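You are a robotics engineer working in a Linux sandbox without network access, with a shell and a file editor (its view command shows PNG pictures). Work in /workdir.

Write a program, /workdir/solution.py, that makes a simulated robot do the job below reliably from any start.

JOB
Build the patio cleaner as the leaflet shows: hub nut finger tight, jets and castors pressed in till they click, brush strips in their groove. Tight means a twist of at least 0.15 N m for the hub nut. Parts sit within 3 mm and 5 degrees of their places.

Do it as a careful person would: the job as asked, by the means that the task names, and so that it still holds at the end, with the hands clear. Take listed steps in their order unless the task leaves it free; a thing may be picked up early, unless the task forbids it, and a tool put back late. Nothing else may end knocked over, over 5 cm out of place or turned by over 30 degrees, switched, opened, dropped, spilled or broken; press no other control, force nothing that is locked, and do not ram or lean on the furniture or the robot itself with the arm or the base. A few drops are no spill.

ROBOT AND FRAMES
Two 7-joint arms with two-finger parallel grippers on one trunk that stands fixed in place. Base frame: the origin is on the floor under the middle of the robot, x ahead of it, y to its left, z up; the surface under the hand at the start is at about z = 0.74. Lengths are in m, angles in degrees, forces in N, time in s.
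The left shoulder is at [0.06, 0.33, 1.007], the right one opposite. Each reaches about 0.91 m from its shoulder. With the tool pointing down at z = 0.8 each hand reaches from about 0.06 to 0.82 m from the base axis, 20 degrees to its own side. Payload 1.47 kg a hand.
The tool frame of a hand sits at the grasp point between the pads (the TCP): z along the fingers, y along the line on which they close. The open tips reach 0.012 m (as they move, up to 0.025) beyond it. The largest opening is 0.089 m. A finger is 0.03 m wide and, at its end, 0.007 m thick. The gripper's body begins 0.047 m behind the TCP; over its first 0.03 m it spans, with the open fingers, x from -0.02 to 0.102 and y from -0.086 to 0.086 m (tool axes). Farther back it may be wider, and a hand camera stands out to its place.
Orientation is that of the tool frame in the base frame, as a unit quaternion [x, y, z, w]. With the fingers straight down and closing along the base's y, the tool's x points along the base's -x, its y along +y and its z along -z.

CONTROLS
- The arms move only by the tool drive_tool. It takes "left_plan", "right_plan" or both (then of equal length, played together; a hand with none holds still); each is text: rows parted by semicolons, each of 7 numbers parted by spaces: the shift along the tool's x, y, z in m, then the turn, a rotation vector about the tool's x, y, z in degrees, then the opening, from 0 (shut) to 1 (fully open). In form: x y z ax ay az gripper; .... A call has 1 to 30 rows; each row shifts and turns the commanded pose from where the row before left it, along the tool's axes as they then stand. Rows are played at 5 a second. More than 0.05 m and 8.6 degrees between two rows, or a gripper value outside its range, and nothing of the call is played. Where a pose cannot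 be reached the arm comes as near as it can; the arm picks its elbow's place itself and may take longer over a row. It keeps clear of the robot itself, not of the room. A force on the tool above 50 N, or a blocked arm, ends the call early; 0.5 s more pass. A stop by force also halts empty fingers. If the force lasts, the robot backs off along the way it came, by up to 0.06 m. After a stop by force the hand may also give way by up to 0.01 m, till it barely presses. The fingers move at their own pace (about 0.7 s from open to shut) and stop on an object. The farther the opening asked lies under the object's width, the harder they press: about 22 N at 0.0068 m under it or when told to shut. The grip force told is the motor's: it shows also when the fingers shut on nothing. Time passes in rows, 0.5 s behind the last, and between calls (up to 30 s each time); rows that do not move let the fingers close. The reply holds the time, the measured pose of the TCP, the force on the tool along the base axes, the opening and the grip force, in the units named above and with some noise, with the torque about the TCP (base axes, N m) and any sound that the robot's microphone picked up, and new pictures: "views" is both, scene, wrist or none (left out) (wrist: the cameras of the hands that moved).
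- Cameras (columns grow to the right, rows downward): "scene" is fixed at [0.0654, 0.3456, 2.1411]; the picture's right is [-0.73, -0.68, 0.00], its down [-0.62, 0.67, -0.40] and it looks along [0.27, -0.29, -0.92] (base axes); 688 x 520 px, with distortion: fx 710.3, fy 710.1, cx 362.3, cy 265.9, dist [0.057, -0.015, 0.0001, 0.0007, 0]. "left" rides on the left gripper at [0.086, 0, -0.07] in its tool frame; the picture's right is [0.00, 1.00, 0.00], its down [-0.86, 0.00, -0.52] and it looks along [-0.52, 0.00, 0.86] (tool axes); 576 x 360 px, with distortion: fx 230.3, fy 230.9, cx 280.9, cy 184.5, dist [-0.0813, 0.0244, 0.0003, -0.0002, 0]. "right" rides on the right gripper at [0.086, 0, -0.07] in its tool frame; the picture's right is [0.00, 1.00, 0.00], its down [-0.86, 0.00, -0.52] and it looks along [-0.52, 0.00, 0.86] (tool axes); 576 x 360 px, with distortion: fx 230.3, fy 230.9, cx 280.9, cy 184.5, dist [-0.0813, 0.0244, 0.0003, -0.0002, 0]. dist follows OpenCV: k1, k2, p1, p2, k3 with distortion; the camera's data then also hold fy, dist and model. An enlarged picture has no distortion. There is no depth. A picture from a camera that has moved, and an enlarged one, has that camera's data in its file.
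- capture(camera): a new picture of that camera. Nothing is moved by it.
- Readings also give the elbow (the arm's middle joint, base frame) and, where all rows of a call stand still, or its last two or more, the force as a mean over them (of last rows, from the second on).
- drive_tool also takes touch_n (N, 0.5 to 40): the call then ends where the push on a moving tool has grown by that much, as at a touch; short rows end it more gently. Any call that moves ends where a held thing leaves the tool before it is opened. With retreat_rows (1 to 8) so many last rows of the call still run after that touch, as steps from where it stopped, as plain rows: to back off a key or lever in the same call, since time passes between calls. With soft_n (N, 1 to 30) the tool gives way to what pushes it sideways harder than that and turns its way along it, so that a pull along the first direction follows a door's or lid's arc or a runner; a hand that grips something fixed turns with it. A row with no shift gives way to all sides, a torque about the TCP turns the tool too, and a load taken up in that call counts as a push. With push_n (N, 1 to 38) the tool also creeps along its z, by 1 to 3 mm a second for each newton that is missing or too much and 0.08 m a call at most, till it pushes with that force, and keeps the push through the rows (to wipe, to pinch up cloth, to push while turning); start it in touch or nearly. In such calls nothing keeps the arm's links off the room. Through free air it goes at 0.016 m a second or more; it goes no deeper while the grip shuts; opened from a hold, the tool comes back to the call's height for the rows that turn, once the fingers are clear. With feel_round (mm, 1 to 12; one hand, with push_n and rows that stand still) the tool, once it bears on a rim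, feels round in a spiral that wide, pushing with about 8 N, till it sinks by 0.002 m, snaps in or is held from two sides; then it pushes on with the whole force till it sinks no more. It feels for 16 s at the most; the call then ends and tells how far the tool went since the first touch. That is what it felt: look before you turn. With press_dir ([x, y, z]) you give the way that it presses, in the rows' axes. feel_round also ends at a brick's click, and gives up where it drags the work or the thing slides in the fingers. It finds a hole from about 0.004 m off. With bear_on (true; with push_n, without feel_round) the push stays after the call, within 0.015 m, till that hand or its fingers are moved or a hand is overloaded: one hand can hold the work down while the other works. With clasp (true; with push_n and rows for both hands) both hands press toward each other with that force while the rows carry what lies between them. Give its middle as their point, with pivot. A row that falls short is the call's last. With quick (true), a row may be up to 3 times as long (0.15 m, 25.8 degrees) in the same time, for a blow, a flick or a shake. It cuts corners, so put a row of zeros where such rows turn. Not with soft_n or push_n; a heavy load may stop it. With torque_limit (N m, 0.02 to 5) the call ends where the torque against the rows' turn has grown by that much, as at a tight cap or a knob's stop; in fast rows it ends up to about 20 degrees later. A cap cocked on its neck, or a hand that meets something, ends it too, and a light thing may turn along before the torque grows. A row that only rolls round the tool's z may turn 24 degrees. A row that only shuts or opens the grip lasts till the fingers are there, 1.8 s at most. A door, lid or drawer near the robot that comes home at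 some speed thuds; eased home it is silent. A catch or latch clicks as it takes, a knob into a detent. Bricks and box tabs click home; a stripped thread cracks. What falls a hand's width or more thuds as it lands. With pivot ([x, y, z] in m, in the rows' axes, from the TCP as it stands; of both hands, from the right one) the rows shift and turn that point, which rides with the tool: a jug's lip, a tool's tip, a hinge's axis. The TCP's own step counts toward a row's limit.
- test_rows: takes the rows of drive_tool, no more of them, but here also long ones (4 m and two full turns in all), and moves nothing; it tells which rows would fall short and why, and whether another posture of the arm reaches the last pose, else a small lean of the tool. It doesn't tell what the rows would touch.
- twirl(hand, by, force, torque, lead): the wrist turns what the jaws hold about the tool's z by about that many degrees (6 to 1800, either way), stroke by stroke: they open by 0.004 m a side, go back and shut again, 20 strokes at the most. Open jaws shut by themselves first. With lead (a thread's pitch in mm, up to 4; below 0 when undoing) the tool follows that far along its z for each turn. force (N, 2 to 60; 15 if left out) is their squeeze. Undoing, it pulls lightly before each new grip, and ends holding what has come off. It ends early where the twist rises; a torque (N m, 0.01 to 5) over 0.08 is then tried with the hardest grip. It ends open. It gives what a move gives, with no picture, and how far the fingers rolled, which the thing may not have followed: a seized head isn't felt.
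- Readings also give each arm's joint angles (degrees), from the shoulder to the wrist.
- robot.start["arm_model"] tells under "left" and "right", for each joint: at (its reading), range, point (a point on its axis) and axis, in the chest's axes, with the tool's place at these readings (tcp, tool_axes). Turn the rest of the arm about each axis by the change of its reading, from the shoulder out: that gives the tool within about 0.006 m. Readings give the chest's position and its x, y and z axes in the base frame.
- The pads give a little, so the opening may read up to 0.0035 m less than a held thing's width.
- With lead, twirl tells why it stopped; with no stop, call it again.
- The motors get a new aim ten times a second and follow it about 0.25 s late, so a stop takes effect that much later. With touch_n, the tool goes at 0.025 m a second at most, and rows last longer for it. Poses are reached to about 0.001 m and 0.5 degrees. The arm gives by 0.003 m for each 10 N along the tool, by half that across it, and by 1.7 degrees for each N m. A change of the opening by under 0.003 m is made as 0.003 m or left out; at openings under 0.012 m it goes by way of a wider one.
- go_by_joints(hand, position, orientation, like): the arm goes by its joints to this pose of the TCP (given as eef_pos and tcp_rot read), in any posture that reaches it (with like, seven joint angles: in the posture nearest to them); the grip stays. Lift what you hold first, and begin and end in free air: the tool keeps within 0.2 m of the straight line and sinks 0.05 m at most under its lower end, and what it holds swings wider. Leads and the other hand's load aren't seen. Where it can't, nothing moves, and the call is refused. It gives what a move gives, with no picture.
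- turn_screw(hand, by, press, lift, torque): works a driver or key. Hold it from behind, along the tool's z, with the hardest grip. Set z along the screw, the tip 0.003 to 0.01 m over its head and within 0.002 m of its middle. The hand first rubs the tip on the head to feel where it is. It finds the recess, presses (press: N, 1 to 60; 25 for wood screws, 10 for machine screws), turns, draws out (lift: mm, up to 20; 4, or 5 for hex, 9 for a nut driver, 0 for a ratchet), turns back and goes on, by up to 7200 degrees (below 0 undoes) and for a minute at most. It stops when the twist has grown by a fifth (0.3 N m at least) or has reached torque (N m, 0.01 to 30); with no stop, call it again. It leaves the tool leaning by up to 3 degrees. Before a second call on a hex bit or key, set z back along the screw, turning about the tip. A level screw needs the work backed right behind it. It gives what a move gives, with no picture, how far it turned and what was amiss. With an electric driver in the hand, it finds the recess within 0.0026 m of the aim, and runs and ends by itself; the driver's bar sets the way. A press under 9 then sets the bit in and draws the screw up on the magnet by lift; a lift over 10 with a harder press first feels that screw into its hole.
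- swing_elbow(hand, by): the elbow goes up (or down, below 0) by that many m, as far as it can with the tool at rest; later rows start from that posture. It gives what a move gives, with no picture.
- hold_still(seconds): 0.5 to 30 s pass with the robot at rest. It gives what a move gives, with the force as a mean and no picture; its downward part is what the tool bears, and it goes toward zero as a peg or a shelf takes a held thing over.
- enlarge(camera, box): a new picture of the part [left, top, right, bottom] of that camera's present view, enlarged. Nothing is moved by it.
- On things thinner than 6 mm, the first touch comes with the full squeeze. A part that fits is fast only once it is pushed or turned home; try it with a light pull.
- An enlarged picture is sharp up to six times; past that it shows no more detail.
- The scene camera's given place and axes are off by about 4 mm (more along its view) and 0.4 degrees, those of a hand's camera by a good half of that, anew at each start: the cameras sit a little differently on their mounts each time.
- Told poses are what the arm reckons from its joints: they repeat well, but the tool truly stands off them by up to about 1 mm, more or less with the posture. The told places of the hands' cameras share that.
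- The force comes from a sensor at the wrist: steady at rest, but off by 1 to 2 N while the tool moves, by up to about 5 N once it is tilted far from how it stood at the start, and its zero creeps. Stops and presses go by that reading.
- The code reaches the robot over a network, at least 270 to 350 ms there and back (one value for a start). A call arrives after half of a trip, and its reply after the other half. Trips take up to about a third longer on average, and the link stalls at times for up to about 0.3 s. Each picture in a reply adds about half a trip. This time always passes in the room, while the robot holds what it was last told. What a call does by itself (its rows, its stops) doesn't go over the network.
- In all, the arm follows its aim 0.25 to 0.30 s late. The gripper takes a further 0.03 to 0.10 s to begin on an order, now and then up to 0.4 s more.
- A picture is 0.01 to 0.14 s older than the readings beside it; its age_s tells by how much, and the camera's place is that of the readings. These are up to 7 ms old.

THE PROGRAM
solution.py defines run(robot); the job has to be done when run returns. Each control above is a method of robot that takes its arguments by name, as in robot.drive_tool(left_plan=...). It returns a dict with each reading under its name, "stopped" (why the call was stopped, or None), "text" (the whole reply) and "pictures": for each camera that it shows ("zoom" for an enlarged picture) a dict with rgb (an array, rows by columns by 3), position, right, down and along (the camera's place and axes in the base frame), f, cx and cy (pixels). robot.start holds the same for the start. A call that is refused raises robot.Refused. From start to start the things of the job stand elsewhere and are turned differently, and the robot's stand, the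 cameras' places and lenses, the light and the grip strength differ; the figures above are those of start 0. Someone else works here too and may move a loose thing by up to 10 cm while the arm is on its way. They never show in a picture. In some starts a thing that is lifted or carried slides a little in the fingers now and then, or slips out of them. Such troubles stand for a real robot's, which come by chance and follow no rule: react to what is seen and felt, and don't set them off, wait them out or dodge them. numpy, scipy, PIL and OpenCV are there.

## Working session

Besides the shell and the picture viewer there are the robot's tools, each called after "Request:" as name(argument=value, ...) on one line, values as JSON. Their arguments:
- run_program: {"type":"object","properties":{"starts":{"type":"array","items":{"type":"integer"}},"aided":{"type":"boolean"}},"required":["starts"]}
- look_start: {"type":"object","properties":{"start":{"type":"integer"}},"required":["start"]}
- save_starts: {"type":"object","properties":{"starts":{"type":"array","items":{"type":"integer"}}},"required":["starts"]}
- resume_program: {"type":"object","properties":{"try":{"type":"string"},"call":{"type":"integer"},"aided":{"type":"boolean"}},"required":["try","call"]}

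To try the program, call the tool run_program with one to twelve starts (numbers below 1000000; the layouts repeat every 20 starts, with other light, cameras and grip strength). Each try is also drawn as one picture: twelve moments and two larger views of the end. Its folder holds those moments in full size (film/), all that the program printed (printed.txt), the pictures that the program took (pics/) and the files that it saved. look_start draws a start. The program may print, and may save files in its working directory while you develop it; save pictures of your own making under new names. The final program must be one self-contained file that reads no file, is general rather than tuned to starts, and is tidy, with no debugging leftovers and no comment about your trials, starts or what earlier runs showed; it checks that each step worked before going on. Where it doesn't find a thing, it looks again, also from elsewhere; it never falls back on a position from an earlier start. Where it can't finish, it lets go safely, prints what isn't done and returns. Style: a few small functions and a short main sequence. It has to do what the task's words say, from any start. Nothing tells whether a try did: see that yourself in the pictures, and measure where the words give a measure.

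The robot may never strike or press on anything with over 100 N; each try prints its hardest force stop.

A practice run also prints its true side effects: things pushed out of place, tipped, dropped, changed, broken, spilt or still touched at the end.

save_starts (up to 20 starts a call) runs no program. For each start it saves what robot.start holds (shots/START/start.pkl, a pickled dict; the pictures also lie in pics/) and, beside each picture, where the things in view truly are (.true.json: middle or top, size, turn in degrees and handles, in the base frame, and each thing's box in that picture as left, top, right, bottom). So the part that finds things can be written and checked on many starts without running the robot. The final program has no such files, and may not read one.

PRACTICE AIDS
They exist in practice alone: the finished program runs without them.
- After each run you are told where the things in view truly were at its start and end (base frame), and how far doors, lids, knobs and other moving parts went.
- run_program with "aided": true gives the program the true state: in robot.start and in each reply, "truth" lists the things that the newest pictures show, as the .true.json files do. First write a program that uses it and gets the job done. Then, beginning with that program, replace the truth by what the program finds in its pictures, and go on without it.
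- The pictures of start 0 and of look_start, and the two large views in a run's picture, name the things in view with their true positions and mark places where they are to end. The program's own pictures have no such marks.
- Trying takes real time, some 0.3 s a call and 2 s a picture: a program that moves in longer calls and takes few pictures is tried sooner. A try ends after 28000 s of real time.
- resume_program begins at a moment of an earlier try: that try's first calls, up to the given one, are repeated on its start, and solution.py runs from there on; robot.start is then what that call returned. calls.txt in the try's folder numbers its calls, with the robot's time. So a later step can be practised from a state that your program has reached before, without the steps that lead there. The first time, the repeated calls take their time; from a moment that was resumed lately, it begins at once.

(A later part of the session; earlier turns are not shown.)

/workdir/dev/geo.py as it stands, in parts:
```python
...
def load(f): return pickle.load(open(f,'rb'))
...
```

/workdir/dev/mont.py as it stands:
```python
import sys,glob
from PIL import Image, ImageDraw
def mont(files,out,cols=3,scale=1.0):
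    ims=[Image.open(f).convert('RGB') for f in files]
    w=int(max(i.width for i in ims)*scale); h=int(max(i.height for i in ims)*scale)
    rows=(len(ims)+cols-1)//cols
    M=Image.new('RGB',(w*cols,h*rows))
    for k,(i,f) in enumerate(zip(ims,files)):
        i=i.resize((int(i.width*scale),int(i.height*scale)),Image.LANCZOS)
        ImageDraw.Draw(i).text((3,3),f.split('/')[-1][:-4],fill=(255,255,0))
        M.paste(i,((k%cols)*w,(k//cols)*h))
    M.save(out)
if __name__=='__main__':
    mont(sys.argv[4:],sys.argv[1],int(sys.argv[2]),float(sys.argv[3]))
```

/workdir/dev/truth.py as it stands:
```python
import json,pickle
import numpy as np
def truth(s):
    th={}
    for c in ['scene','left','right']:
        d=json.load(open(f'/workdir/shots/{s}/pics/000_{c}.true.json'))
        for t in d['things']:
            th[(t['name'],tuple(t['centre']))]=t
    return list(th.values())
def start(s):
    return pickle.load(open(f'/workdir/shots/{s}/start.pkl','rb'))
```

View /workdir/pics/a.png

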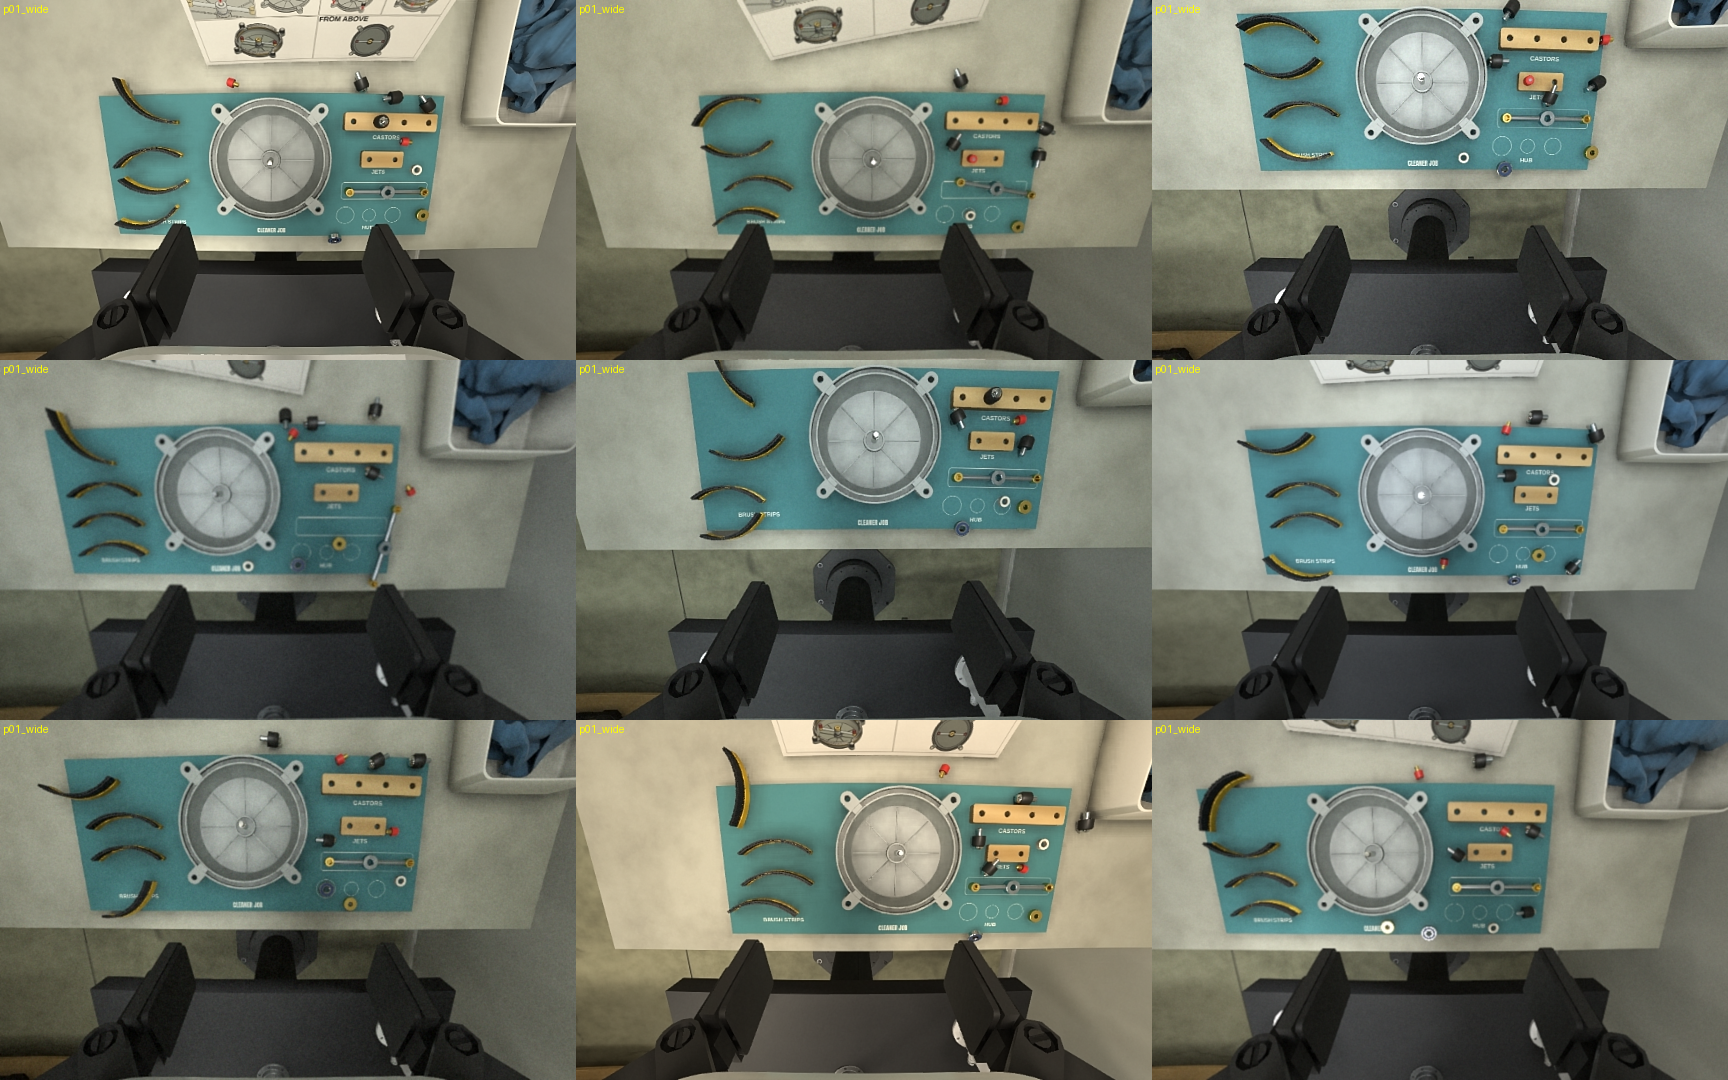

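View /workdir/pics/b.png

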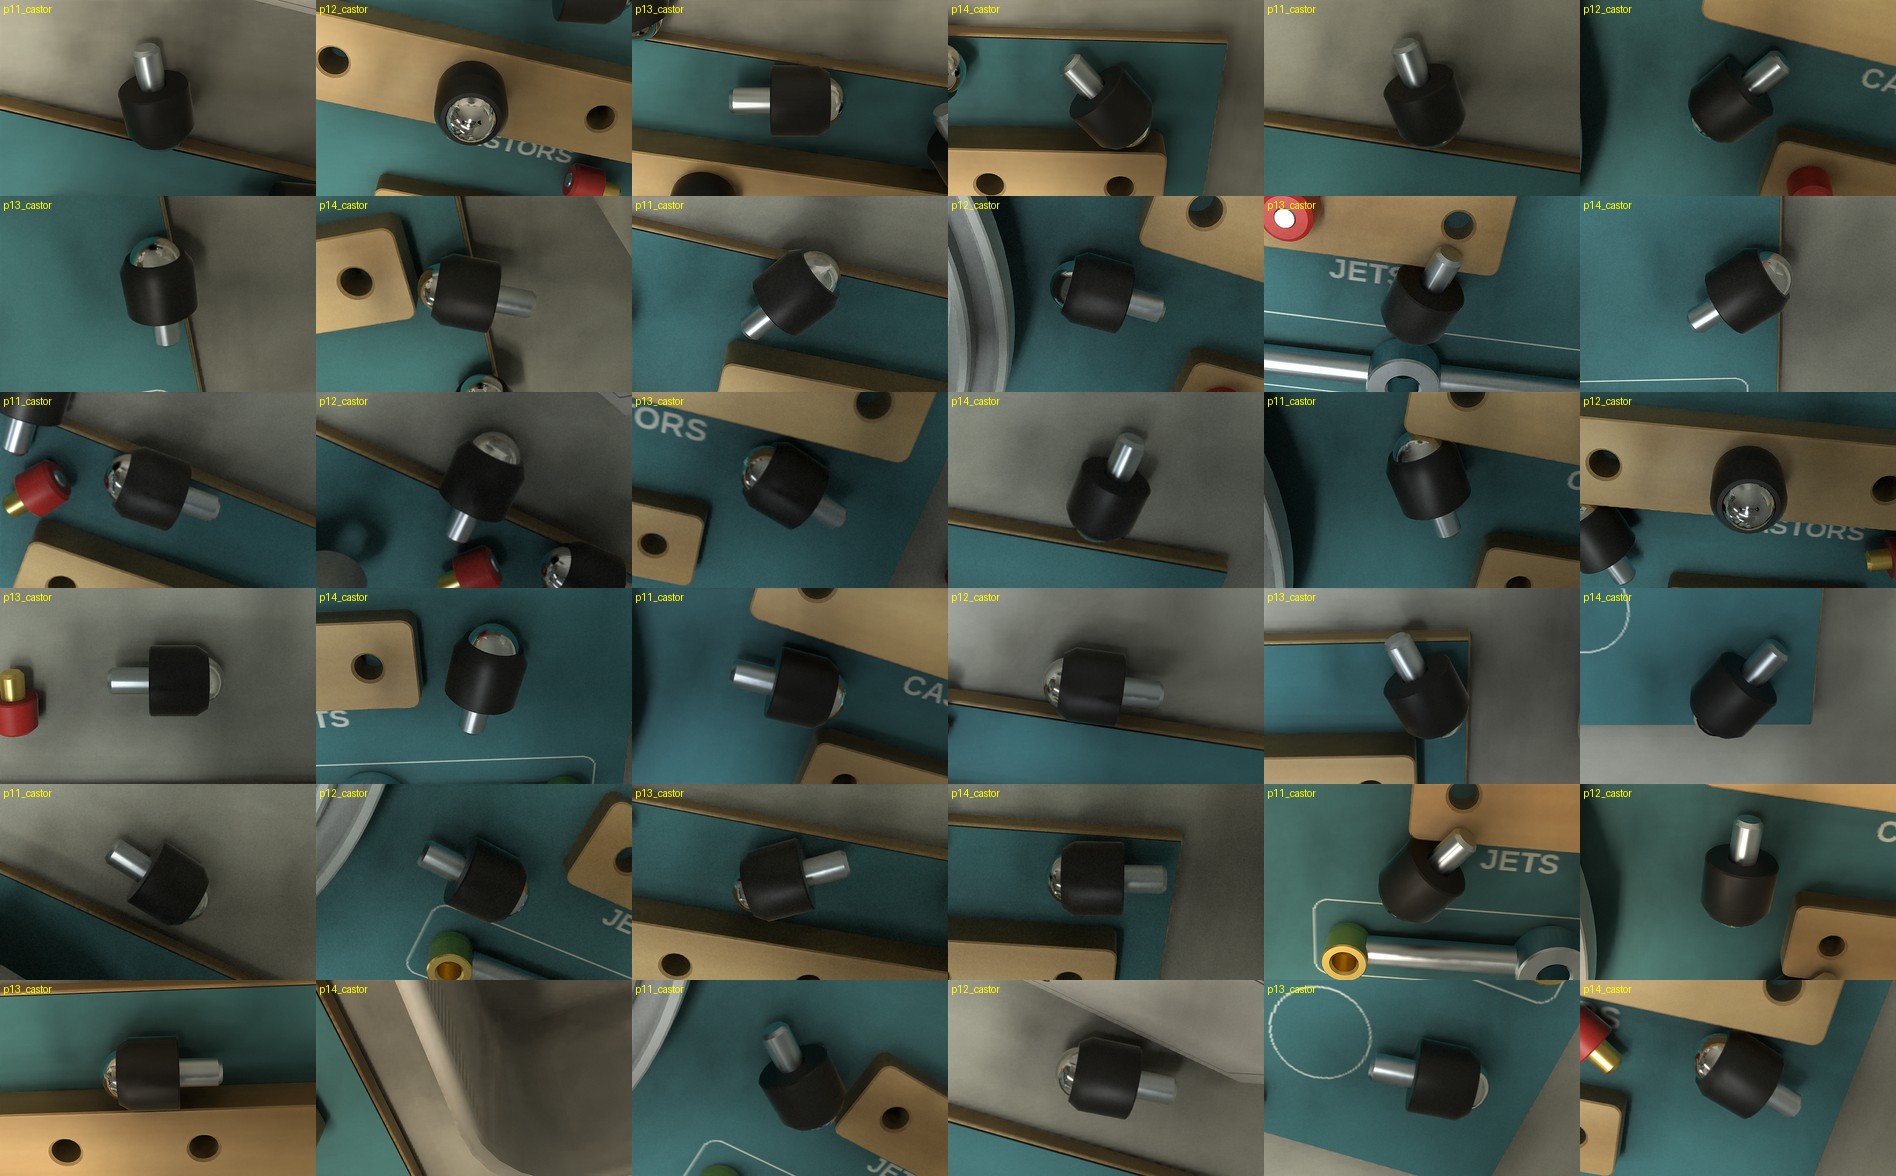

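```bash
cd /workdir; python3 - <<'E'
import sys; sys.path.insert(0,'dev')
from truth import *
s=start(0)
m=s['arm_model']['right']
for k,v in m.items():
    if isinstance(v,list) and isinstance(v[0],dict):
        for j in v: print(j)
    else: print(k,v)
print([k for k in s.keys()])
for i in range(20):
    T=truth(i); d=[t for t in T if 'deck' in t['name']]; l=[t for t in T if 'leaflet' in t['name']]
    print(i,d and d[0]['centre'][:2], l and (l[0]['centre'],l[0]['yaw'],l[0].get('size')), sorted(set(t['name'] for t in T if 'cleaner' not in t['name'] and not any(k in t['name'] for k in ('castor','jet','strip','bearing','sleeve','nut','bar')))))
print([t for t in truth(0) if 'leaflet' in t['name']])
E
cat dev/e3.py; tail -5 runs/005_start7/calls.txt
```

```text
at [73.4, -43.57, -42.38, 127.96, -27.84, 87.38, -138.91]
range [[-175.0, 175.0], [-116.0, 118.0], [-175.0, 175.0], [-3.0, 181.0], [-175.0, 175.0], [-95.0, 178.0], [-175.0, 175.0]]
point [[0.06, -0.33, 0.0], [0.06, -0.33, 0.0], [0.0023, -0.5235, 0.2123], [0.0442, -0.5067, 0.239], [0.3275, -0.3061, 0.2924], [0.3275, -0.3061, 0.2924], [0.3849, -0.2561, 0.1955]]
axis [[0.0, 0.0, 1.0], [-0.9583, 0.2857, 0.0], [-0.1969, -0.6605, 0.7246], [-0.5684, 0.6791, 0.4645], [0.751, 0.6589, -0.0442], [-0.6596, 0.7516, -0.0024], [0.0027, -0.0008, -1.0]]
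slides [False, False, False, False, False, False, False]
tcp [0.3853, -0.2562, 0.0457]
tool_axes [[-1.0, -0.0032, -0.0026], [-0.0032, 1.0, -0.0008], [0.0027, -0.0008, -1.0]]
['stopped', 'text', 't', 'left_eef_pos', 'left_tcp_rot', 'left_ft_force', 'left_torque', 'left_grip_width', 'left_gripper_force', 'left_joint angles', 'left_elbow', 'right_eef_pos', 'right_tcp_rot', 'right_ft_force', 'right_torque', 'right_grip_width', 'right_gripper_force', 'right_joint angles', 'right_elbow', 'chest position', 'chest axes', 'pictures', 'arm_model']
0 [0.545, -0.05] [] []
1 [0.445, 0.0] [] []
2 [0.445, -0.05] [] []
3 [0.595, 0.0] [] []
4 [0.495, 0.1] [] []
5 [0.595, -0.05] [] []
6 [0.495, 0.0] [] []
7 [0.545, 0.05] [] []
8 [0.495, -0.1] [] []
9 [0.495, 0.1] [] []
10 [0.495, 0.0] [] []
11 [0.545, 0.0] [] []
12 [0.445, -0.05] [] []
13 [0.495, 0.0] [] []
14 [0.495, 0.05] [] []
15 [0.445, -0.1] [] []
16 [0.545, 0.05] [] []
17 [0.545, 0.05] [] []
18 [0.495, -0.1] [] []
19 [0.495, 0.0] [] []
[]

def run(robot):
    print(type(robot.start['truth']), robot.start['truth'][:2] if isinstance(robot.start['truth'], list) else robot.start['truth'])
    L, H = Hand(robot, 'left'), Hand(robot, 'right')
    D = np.array([0.545, 0.05, 0.75])
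    L.go([0.3, 0.45, 1.0], down_R(20)); L.show('L'); L.call('swing_elbow', by=0.3); L.show('L')
    H.call('swing_elbow', by=0.3); H.show('R')
    H.go([0.45, -0.2, 0.95], down_R(30)); H.show('R')
    H.call('swing_elbow', by=0.3); H.show('R')
    def stack(name, P, dia, h, yaw, yaw2, foot):
        R = down_R(yaw); H.grip(dia + 0.02)
        H.over(P, R); H.go([*P[:2], 0.75 + 0.025 + 0.012]); H.show('pre')
        H.go([*P[:2], 0.75 + 0.025 + 0.002], touch_n=5); H.show('low')
        H.grip(0); H.show('gripped')
        H.by([0, 0, 0.08]); zoom(robot, H, H.p - [0, 0, 0.02], 4, name + '_held', name)
        H.over(D, down_R(yaw2), 0.87); H.go([*D[:2], 0.808 + 0.027 + 0.01]); H.show('above')
        zoom(robot, H, H.p - [0, 0, 0.035], 3, name + '_above', name)
        H.go([*D[:2], foot + 0.027 - 0.004], step=0.004, touch_n=6); H.show('down')
        H.still(3); H.show('still')
        zoom(robot, H, H.p - [0, 0, 0.025], 4, name + '_down', name)
    def leave(name, dia):
        H.grip(dia + 0.012); H.show('open'); H.by([0, 0, 0.07]); zoom(robot, H, D + [0, 0, 0.03], 3, name + '_left', name)
    stack('bearing', np.array([0.42, -0.115]), 0.032, 0.01, 30, 30, 0.755); leave('bearing', 0.032)
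    stack('sleeve', np.array([0.439, -0.271]), 0.022, 0.01, 30, 30, 0.765); leave('sleeve', 0.022)
    stack('bar', np.array([0.477, -0.2]), 0.029, 0.016, 90, 90, 0.775); leave('bar', 0.029)
    stack('nut', np.array([0.39, -0.166]), 0.028, 0.013, 0, 30, 0.79)
    for i in range(3):
        H.call('twirl', by=720, force=15, torque=0.25, lead=1.5); H.show('twirl')
        zoom(robot, H, D + [0, 0, 0.05], 4, 'nut_tw', 'nut')
76 158.1 s enlarge
77 208.9 s twirl
78 209.2 s enlarge
79 266.6 s twirl
80 266.9 s enlarge
```

```bash
cd /workdir; python3 - <<'E'
import pickle,glob,numpy as np
np.set_printoptions(precision=4,suppress=True,linewidth=200)
for f in sorted(glob.glob('runs/007_start0/p*.pkl'))[:10]+sorted(glob.glob('runs/007_start0/p*held.pkl'))[:1]:
    d=pickle.load(open(f,'rb'))
    A=np.array([d['right'],d['down'],d['along']]).T
    print(f[-18:],d['rgb'].shape,d['f'],d.get('fy'),d['cx'],d['cy'],(d['tR'].T@A)[:,2],d['tR'].T@(d['position']-d['tp']), [k for k in d if k not in('rgb','f','cx','cy','right','down','along','position','tp','tR','w','truth')])
print(d['truth'][:2])
import collections
for s in range(10):
    L={}
    for f in sorted(glob.glob(f'runs/007_start{s}/p0*.pkl')):
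        for t in pickle.load(open(f,'rb'))['truth'] or []:
            if 'leaflet' in t['name'] or 'deck' in t['name']: L[t['name']]=t
    print(s,[(t['centre'],t['yaw'],t.get('size')) for t in L.values()])
E
python3 dev/mont.py pics/a.png 3 1.0 runs/007_start[1-9]/p06*.png
```

```text
tart0/p01_wide.pkl (360, 576, 3) 230.3 230.9 280.9 184.5 [-0.518  -0.0007  0.8554] [ 0.0853  0.0005 -0.0697] ['fy', 'dist', 'model', 'age_s']
/p02_cal_right.pkl (358, 576, 3) 360.9 None 287.6 283.7 [-0.5185  0.0013  0.8551] [ 0.0867  0.0001 -0.0694] ['age_s']
/p03_cal_right.pkl (358, 576, 3) 360.9 None 287.6 283.7 [-0.5176 -0.0015  0.8556] [ 0.0854  0.001  -0.0698] ['age_s']
/p04_cal_right.pkl (358, 576, 3) 360.9 None 287.6 283.7 [-0.5163 -0.0017  0.8564] [ 0.0853 -0.0003 -0.0693] ['age_s']
tart0/p05_tile.pkl (358, 576, 3) 435.7 None 287.6 298.6 [-0.518   0.0002  0.8554] [ 0.0855 -0.     -0.0702] ['age_s']
tart0/p06_tile.pkl (358, 576, 3) 435.7 None 287.6 298.6 [-0.5174 -0.0005  0.8557] [ 0.0853  0.0001 -0.069 ] ['age_s']
tart0/p07_tile.pkl (358, 576, 3) 435.7 None 287.6 298.6 [-0.5192  0.0012  0.8546] [ 0.0854  0.0012 -0.0693] ['age_s']
tart0/p08_tile.pkl (358, 576, 3) 435.7 None 287.6 298.6 [-0.5205 -0.0002  0.8539] [ 0.0859  0.0006 -0.0692] ['age_s']
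start0/p09_jet.pkl (358, 576, 3) 909.0 None 279.3 213.3 [-0.5193 -0.0004  0.8546] [ 0.0857  0.0005 -0.0694] ['age_s']
start0/p10_jet.pkl (358, 576, 3) 909.0 None 283.5 213.3 [-0.5184 -0.0008  0.8552] [ 0.0856  0.001  -0.0699] ['age_s']
6_bearing_held.pkl (358, 576, 3) 671.2 None 287.5 45.6 [-0.5176 -0.0003  0.8556] [ 0.0857  0.0001 -0.0699] ['age_s']
[{'name': 'ball bearing', 'centre': [0.372, -0.222, 0.839], 'size': [0.032, 0.032, 0.01], 'yaw': -14.0, 'tilt': 1, 'foot_top_z': [0.833, 0.844]}, {'name': 'nylon sleeve', 'centre': [0.566, -0.342, 0.755], 'size': [0.022, 0.021, 0.01], 'yaw': -17.0, 'tilt': 0, 'foot_top_z': [0.75, 0.76]}]
0 [([0.545, -0.05, 0.779], -90.0, [0.237, 0.237, 0.058]), ([0.818, -0.058, 0.873], -88.0, [0.42, 0.193, 0.265])]
1 [([0.445, 0.0, 0.779], -90.0, [0.237, 0.237, 0.058]), ([0.736, -0.079, 0.873], -88.0, [0.42, 0.193, 0.265])]
2 [([0.445, -0.05, 0.779], -90.0, [0.237, 0.237, 0.058])]
3 [([0.595, 0.0, 0.779], -90.0, [0.237, 0.237, 0.058]), ([0.87, -0.014, 0.873], -89.0, [0.42, 0.193, 0.265])]
4 [([0.495, 0.1, 0.779], -90.0, [0.237, 0.237, 0.058])]
5 [([0.595, -0.05, 0.779], -90.0, [0.237, 0.237, 0.058]), ([0.922, -0.061, 0.873], -88.0, [0.42, 0.193, 0.265])]
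6 [([0.495, 0.0, 0.779], -90.0, [0.237, 0.237, 0.058])]
7 [([0.545, 0.05, 0.779], -90.0, [0.237, 0.237, 0.058])]
8 [([0.495, -0.1, 0.779], -90.0, [0.237, 0.237, 0.058]), ([0.778, -0.088, 0.873], -90.0, [0.42, 0.193, 0.265])]
9 [([0.495, 0.1, 0.779], -90.0, [0.237, 0.237, 0.058]), ([0.801, 0.041, 0.873], -97.0, [0.42, 0.193, 0.265])]
```

View /workdir/pics/a.png

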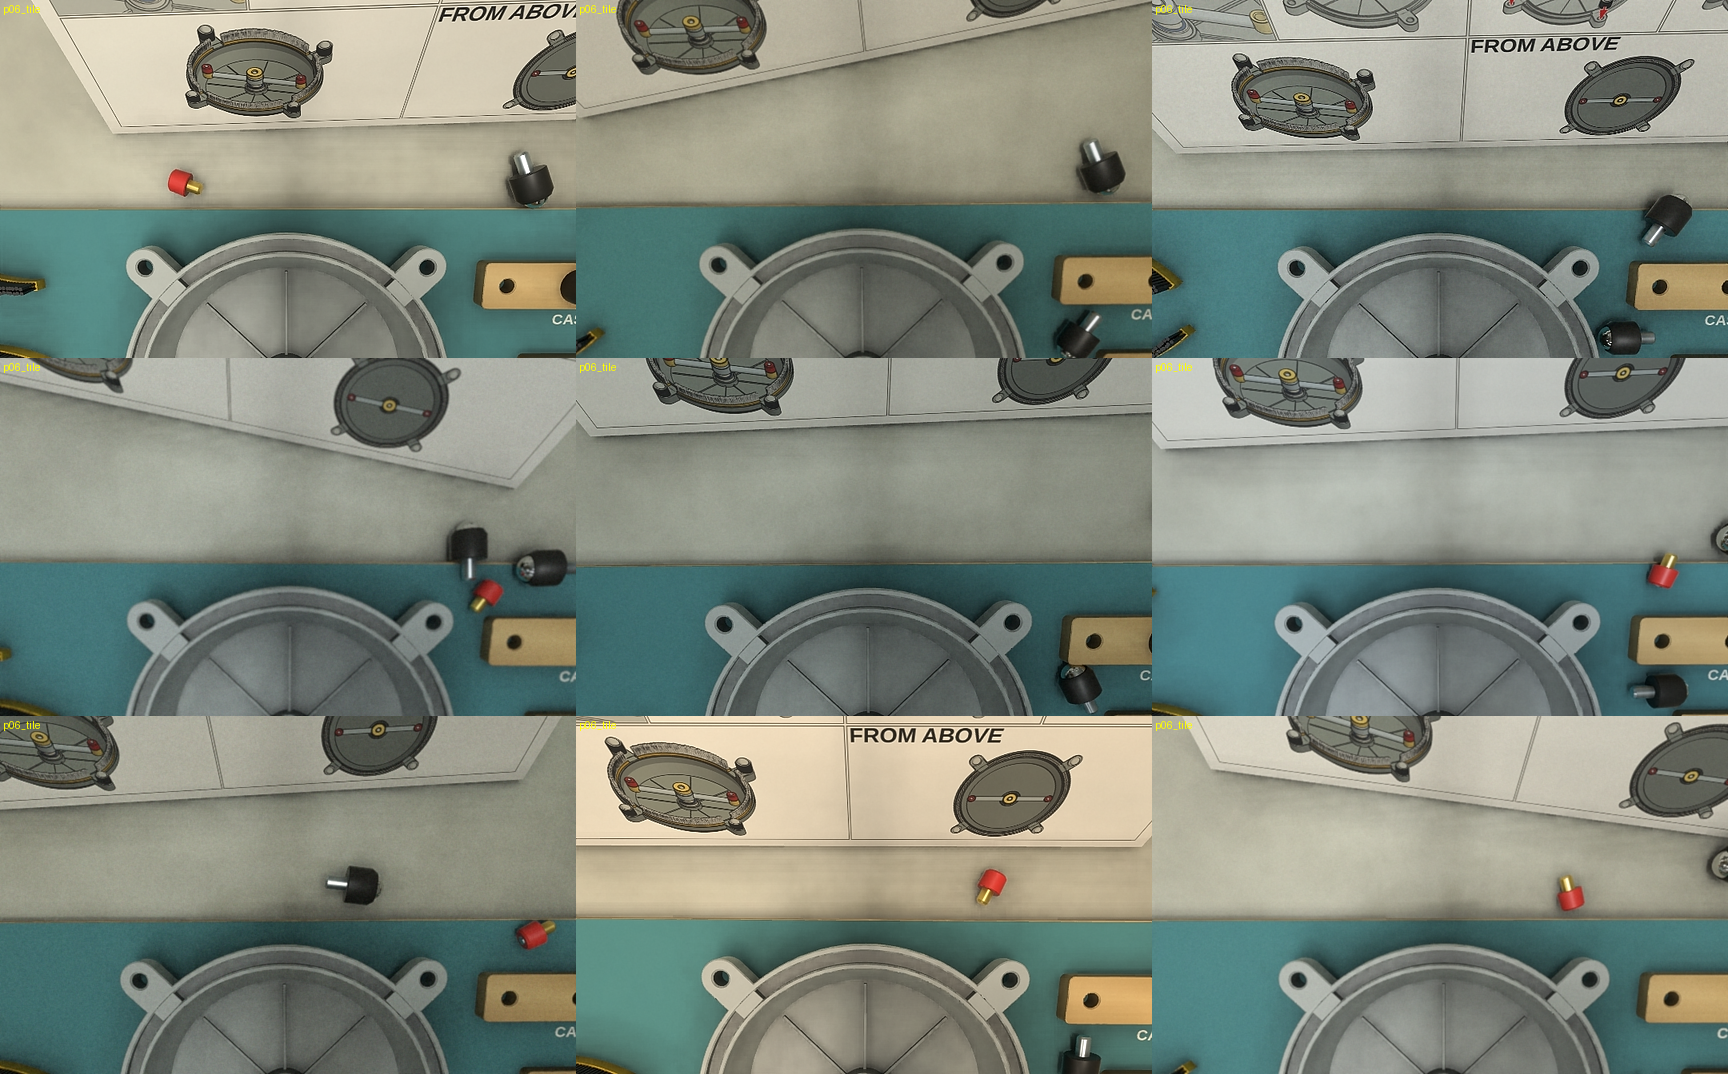

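```bash
cd /workdir; python3 - <<'E'
import sys; sys.path.insert(0,'dev')
from truth import *
from scipy.spatial.transform import Rotation as Rot
np.set_printoptions(precision=4,suppress=True,linewidth=200)
for i in (0,1,2,5,11,17):
    s=start(i)
    for h in ('left','right'):
        d=s['pictures'][h]; R=Rot.from_quat(s[h+'_tcp_rot']).as_matrix()
        A=np.array([d['right'],d['down'],d['along']]).T
        print(i,h,(R.T@A)[:,2],(R.T@A)[:,0],R.T@(d['position']-np.array(s[h+'_eef_pos'])),d['f'],d['cx'],d['cy'],d['rgb'].shape, s['chest position'], s[h+'_eef_pos'])
E
python3 dev/mont.py pics/a.png 6 0.55 runs/007_start[1-6]/p*_{bearing,sleeve,nut,bar}.png runs/007_start[1-6]/p*_jet.png
```

```text
0 left [-0.5163 -0.0004  0.8565] [-0.0013  1.     -0.0003] [ 0.0861  0.0009 -0.0704] 230.3 280.9 184.5 (360, 576, 3) [-0.0001, 0.0, 1.0071] [0.4594, 0.0572, 1.0205]
0 right [-0.5149 -0.0009  0.8574] [-0.0008  1.      0.0004] [ 0.0855 -0.0004 -0.0697] 230.3 280.9 184.5 (360, 576, 3) [-0.0001, 0.0, 1.0071] [0.3854, -0.256, 1.0527]
1 left [-0.5188 -0.0014  0.8549] [-0.0008  1.      0.0013] [ 0.0856 -0.0003 -0.0701] 230.3 280.9 184.5 (360, 576, 3) [0.0001, -0.0001, 1.007] [0.4232, 0.1888, 1.0279]
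1 right [-0.518  -0.0004  0.8553] [-0.0004  1.      0.0003] [ 0.0857  0.0002 -0.0699] 230.3 280.9 184.5 (360, 576, 3) [0.0001, -0.0001, 1.007] [0.4333, -0.1616, 1.0688]
2 left [-0.5169  0.0002  0.8561] [0.0005 1.     0.    ] [ 0.0858  0.0005 -0.0703] 230.3 280.9 184.5 (360, 576, 3) [-0.0001, -0.0002, 1.0071] [0.5116, 0.0897, 1.043]
2 right [-0.517 -0.     0.856] [-0.0002  1.     -0.0001] [ 0.0857 -0.0004 -0.0694] 230.3 280.9 184.5 (360, 576, 3) [-0.0001, -0.0002, 1.0071] [0.4324, -0.3375, 1.0233]
5 left [-0.5175  0.0019  0.8557] [ 0.0017  1.     -0.0012] [ 0.0855 -0.0001 -0.0705] 230.3 280.9 184.5 (360, 576, 3) [-0.0, -0.0001, 1.0071] [0.3781, 0.1023, 1.0746]
5 right [-0.5166  0.0005  0.8562] [ 0.0006  1.     -0.0001] [ 0.0863  0.0003 -0.0696] 230.3 280.9 184.5 (360, 576, 3) [-0.0, -0.0001, 1.0071] [0.435, -0.3095, 1.0195]
11 left [-0.5173  0.0007  0.8559] [ 0.0006  1.     -0.0005] [ 0.0858 -0.0007 -0.0706] 230.3 280.9 184.5 (360, 576, 3) [0.0, -0.0, 1.0069] [0.4333, 0.1623, 1.045]
11 right [-0.518   0.0012  0.8553] [ 0.0007  1.     -0.001 ] [ 0.0856  0.0001 -0.0698] 230.3 280.9 184.5 (360, 576, 3) [0.0, -0.0, 1.0069] [0.4318, -0.167, 1.0509]
17 left [-0.5179 -0.0007  0.8555] [-0.002   1.     -0.0004] [ 0.0863  0.0002 -0.0704] 230.3 280.9 184.5 (360, 576, 3) [-0.0001, 0.0001, 1.0069] [0.4231, 0.1874, 1.0789]
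17 right [-0.5176 -0.0003  0.8557] [-0.0017  1.     -0.0007] [ 0.0853 -0.0002 -0.07  ] 230.3 280.9 184.5 (360, 576, 3) [-0.0001, 0.0001, 1.0069] [0.4181, -0.1971, 1.0894]
```

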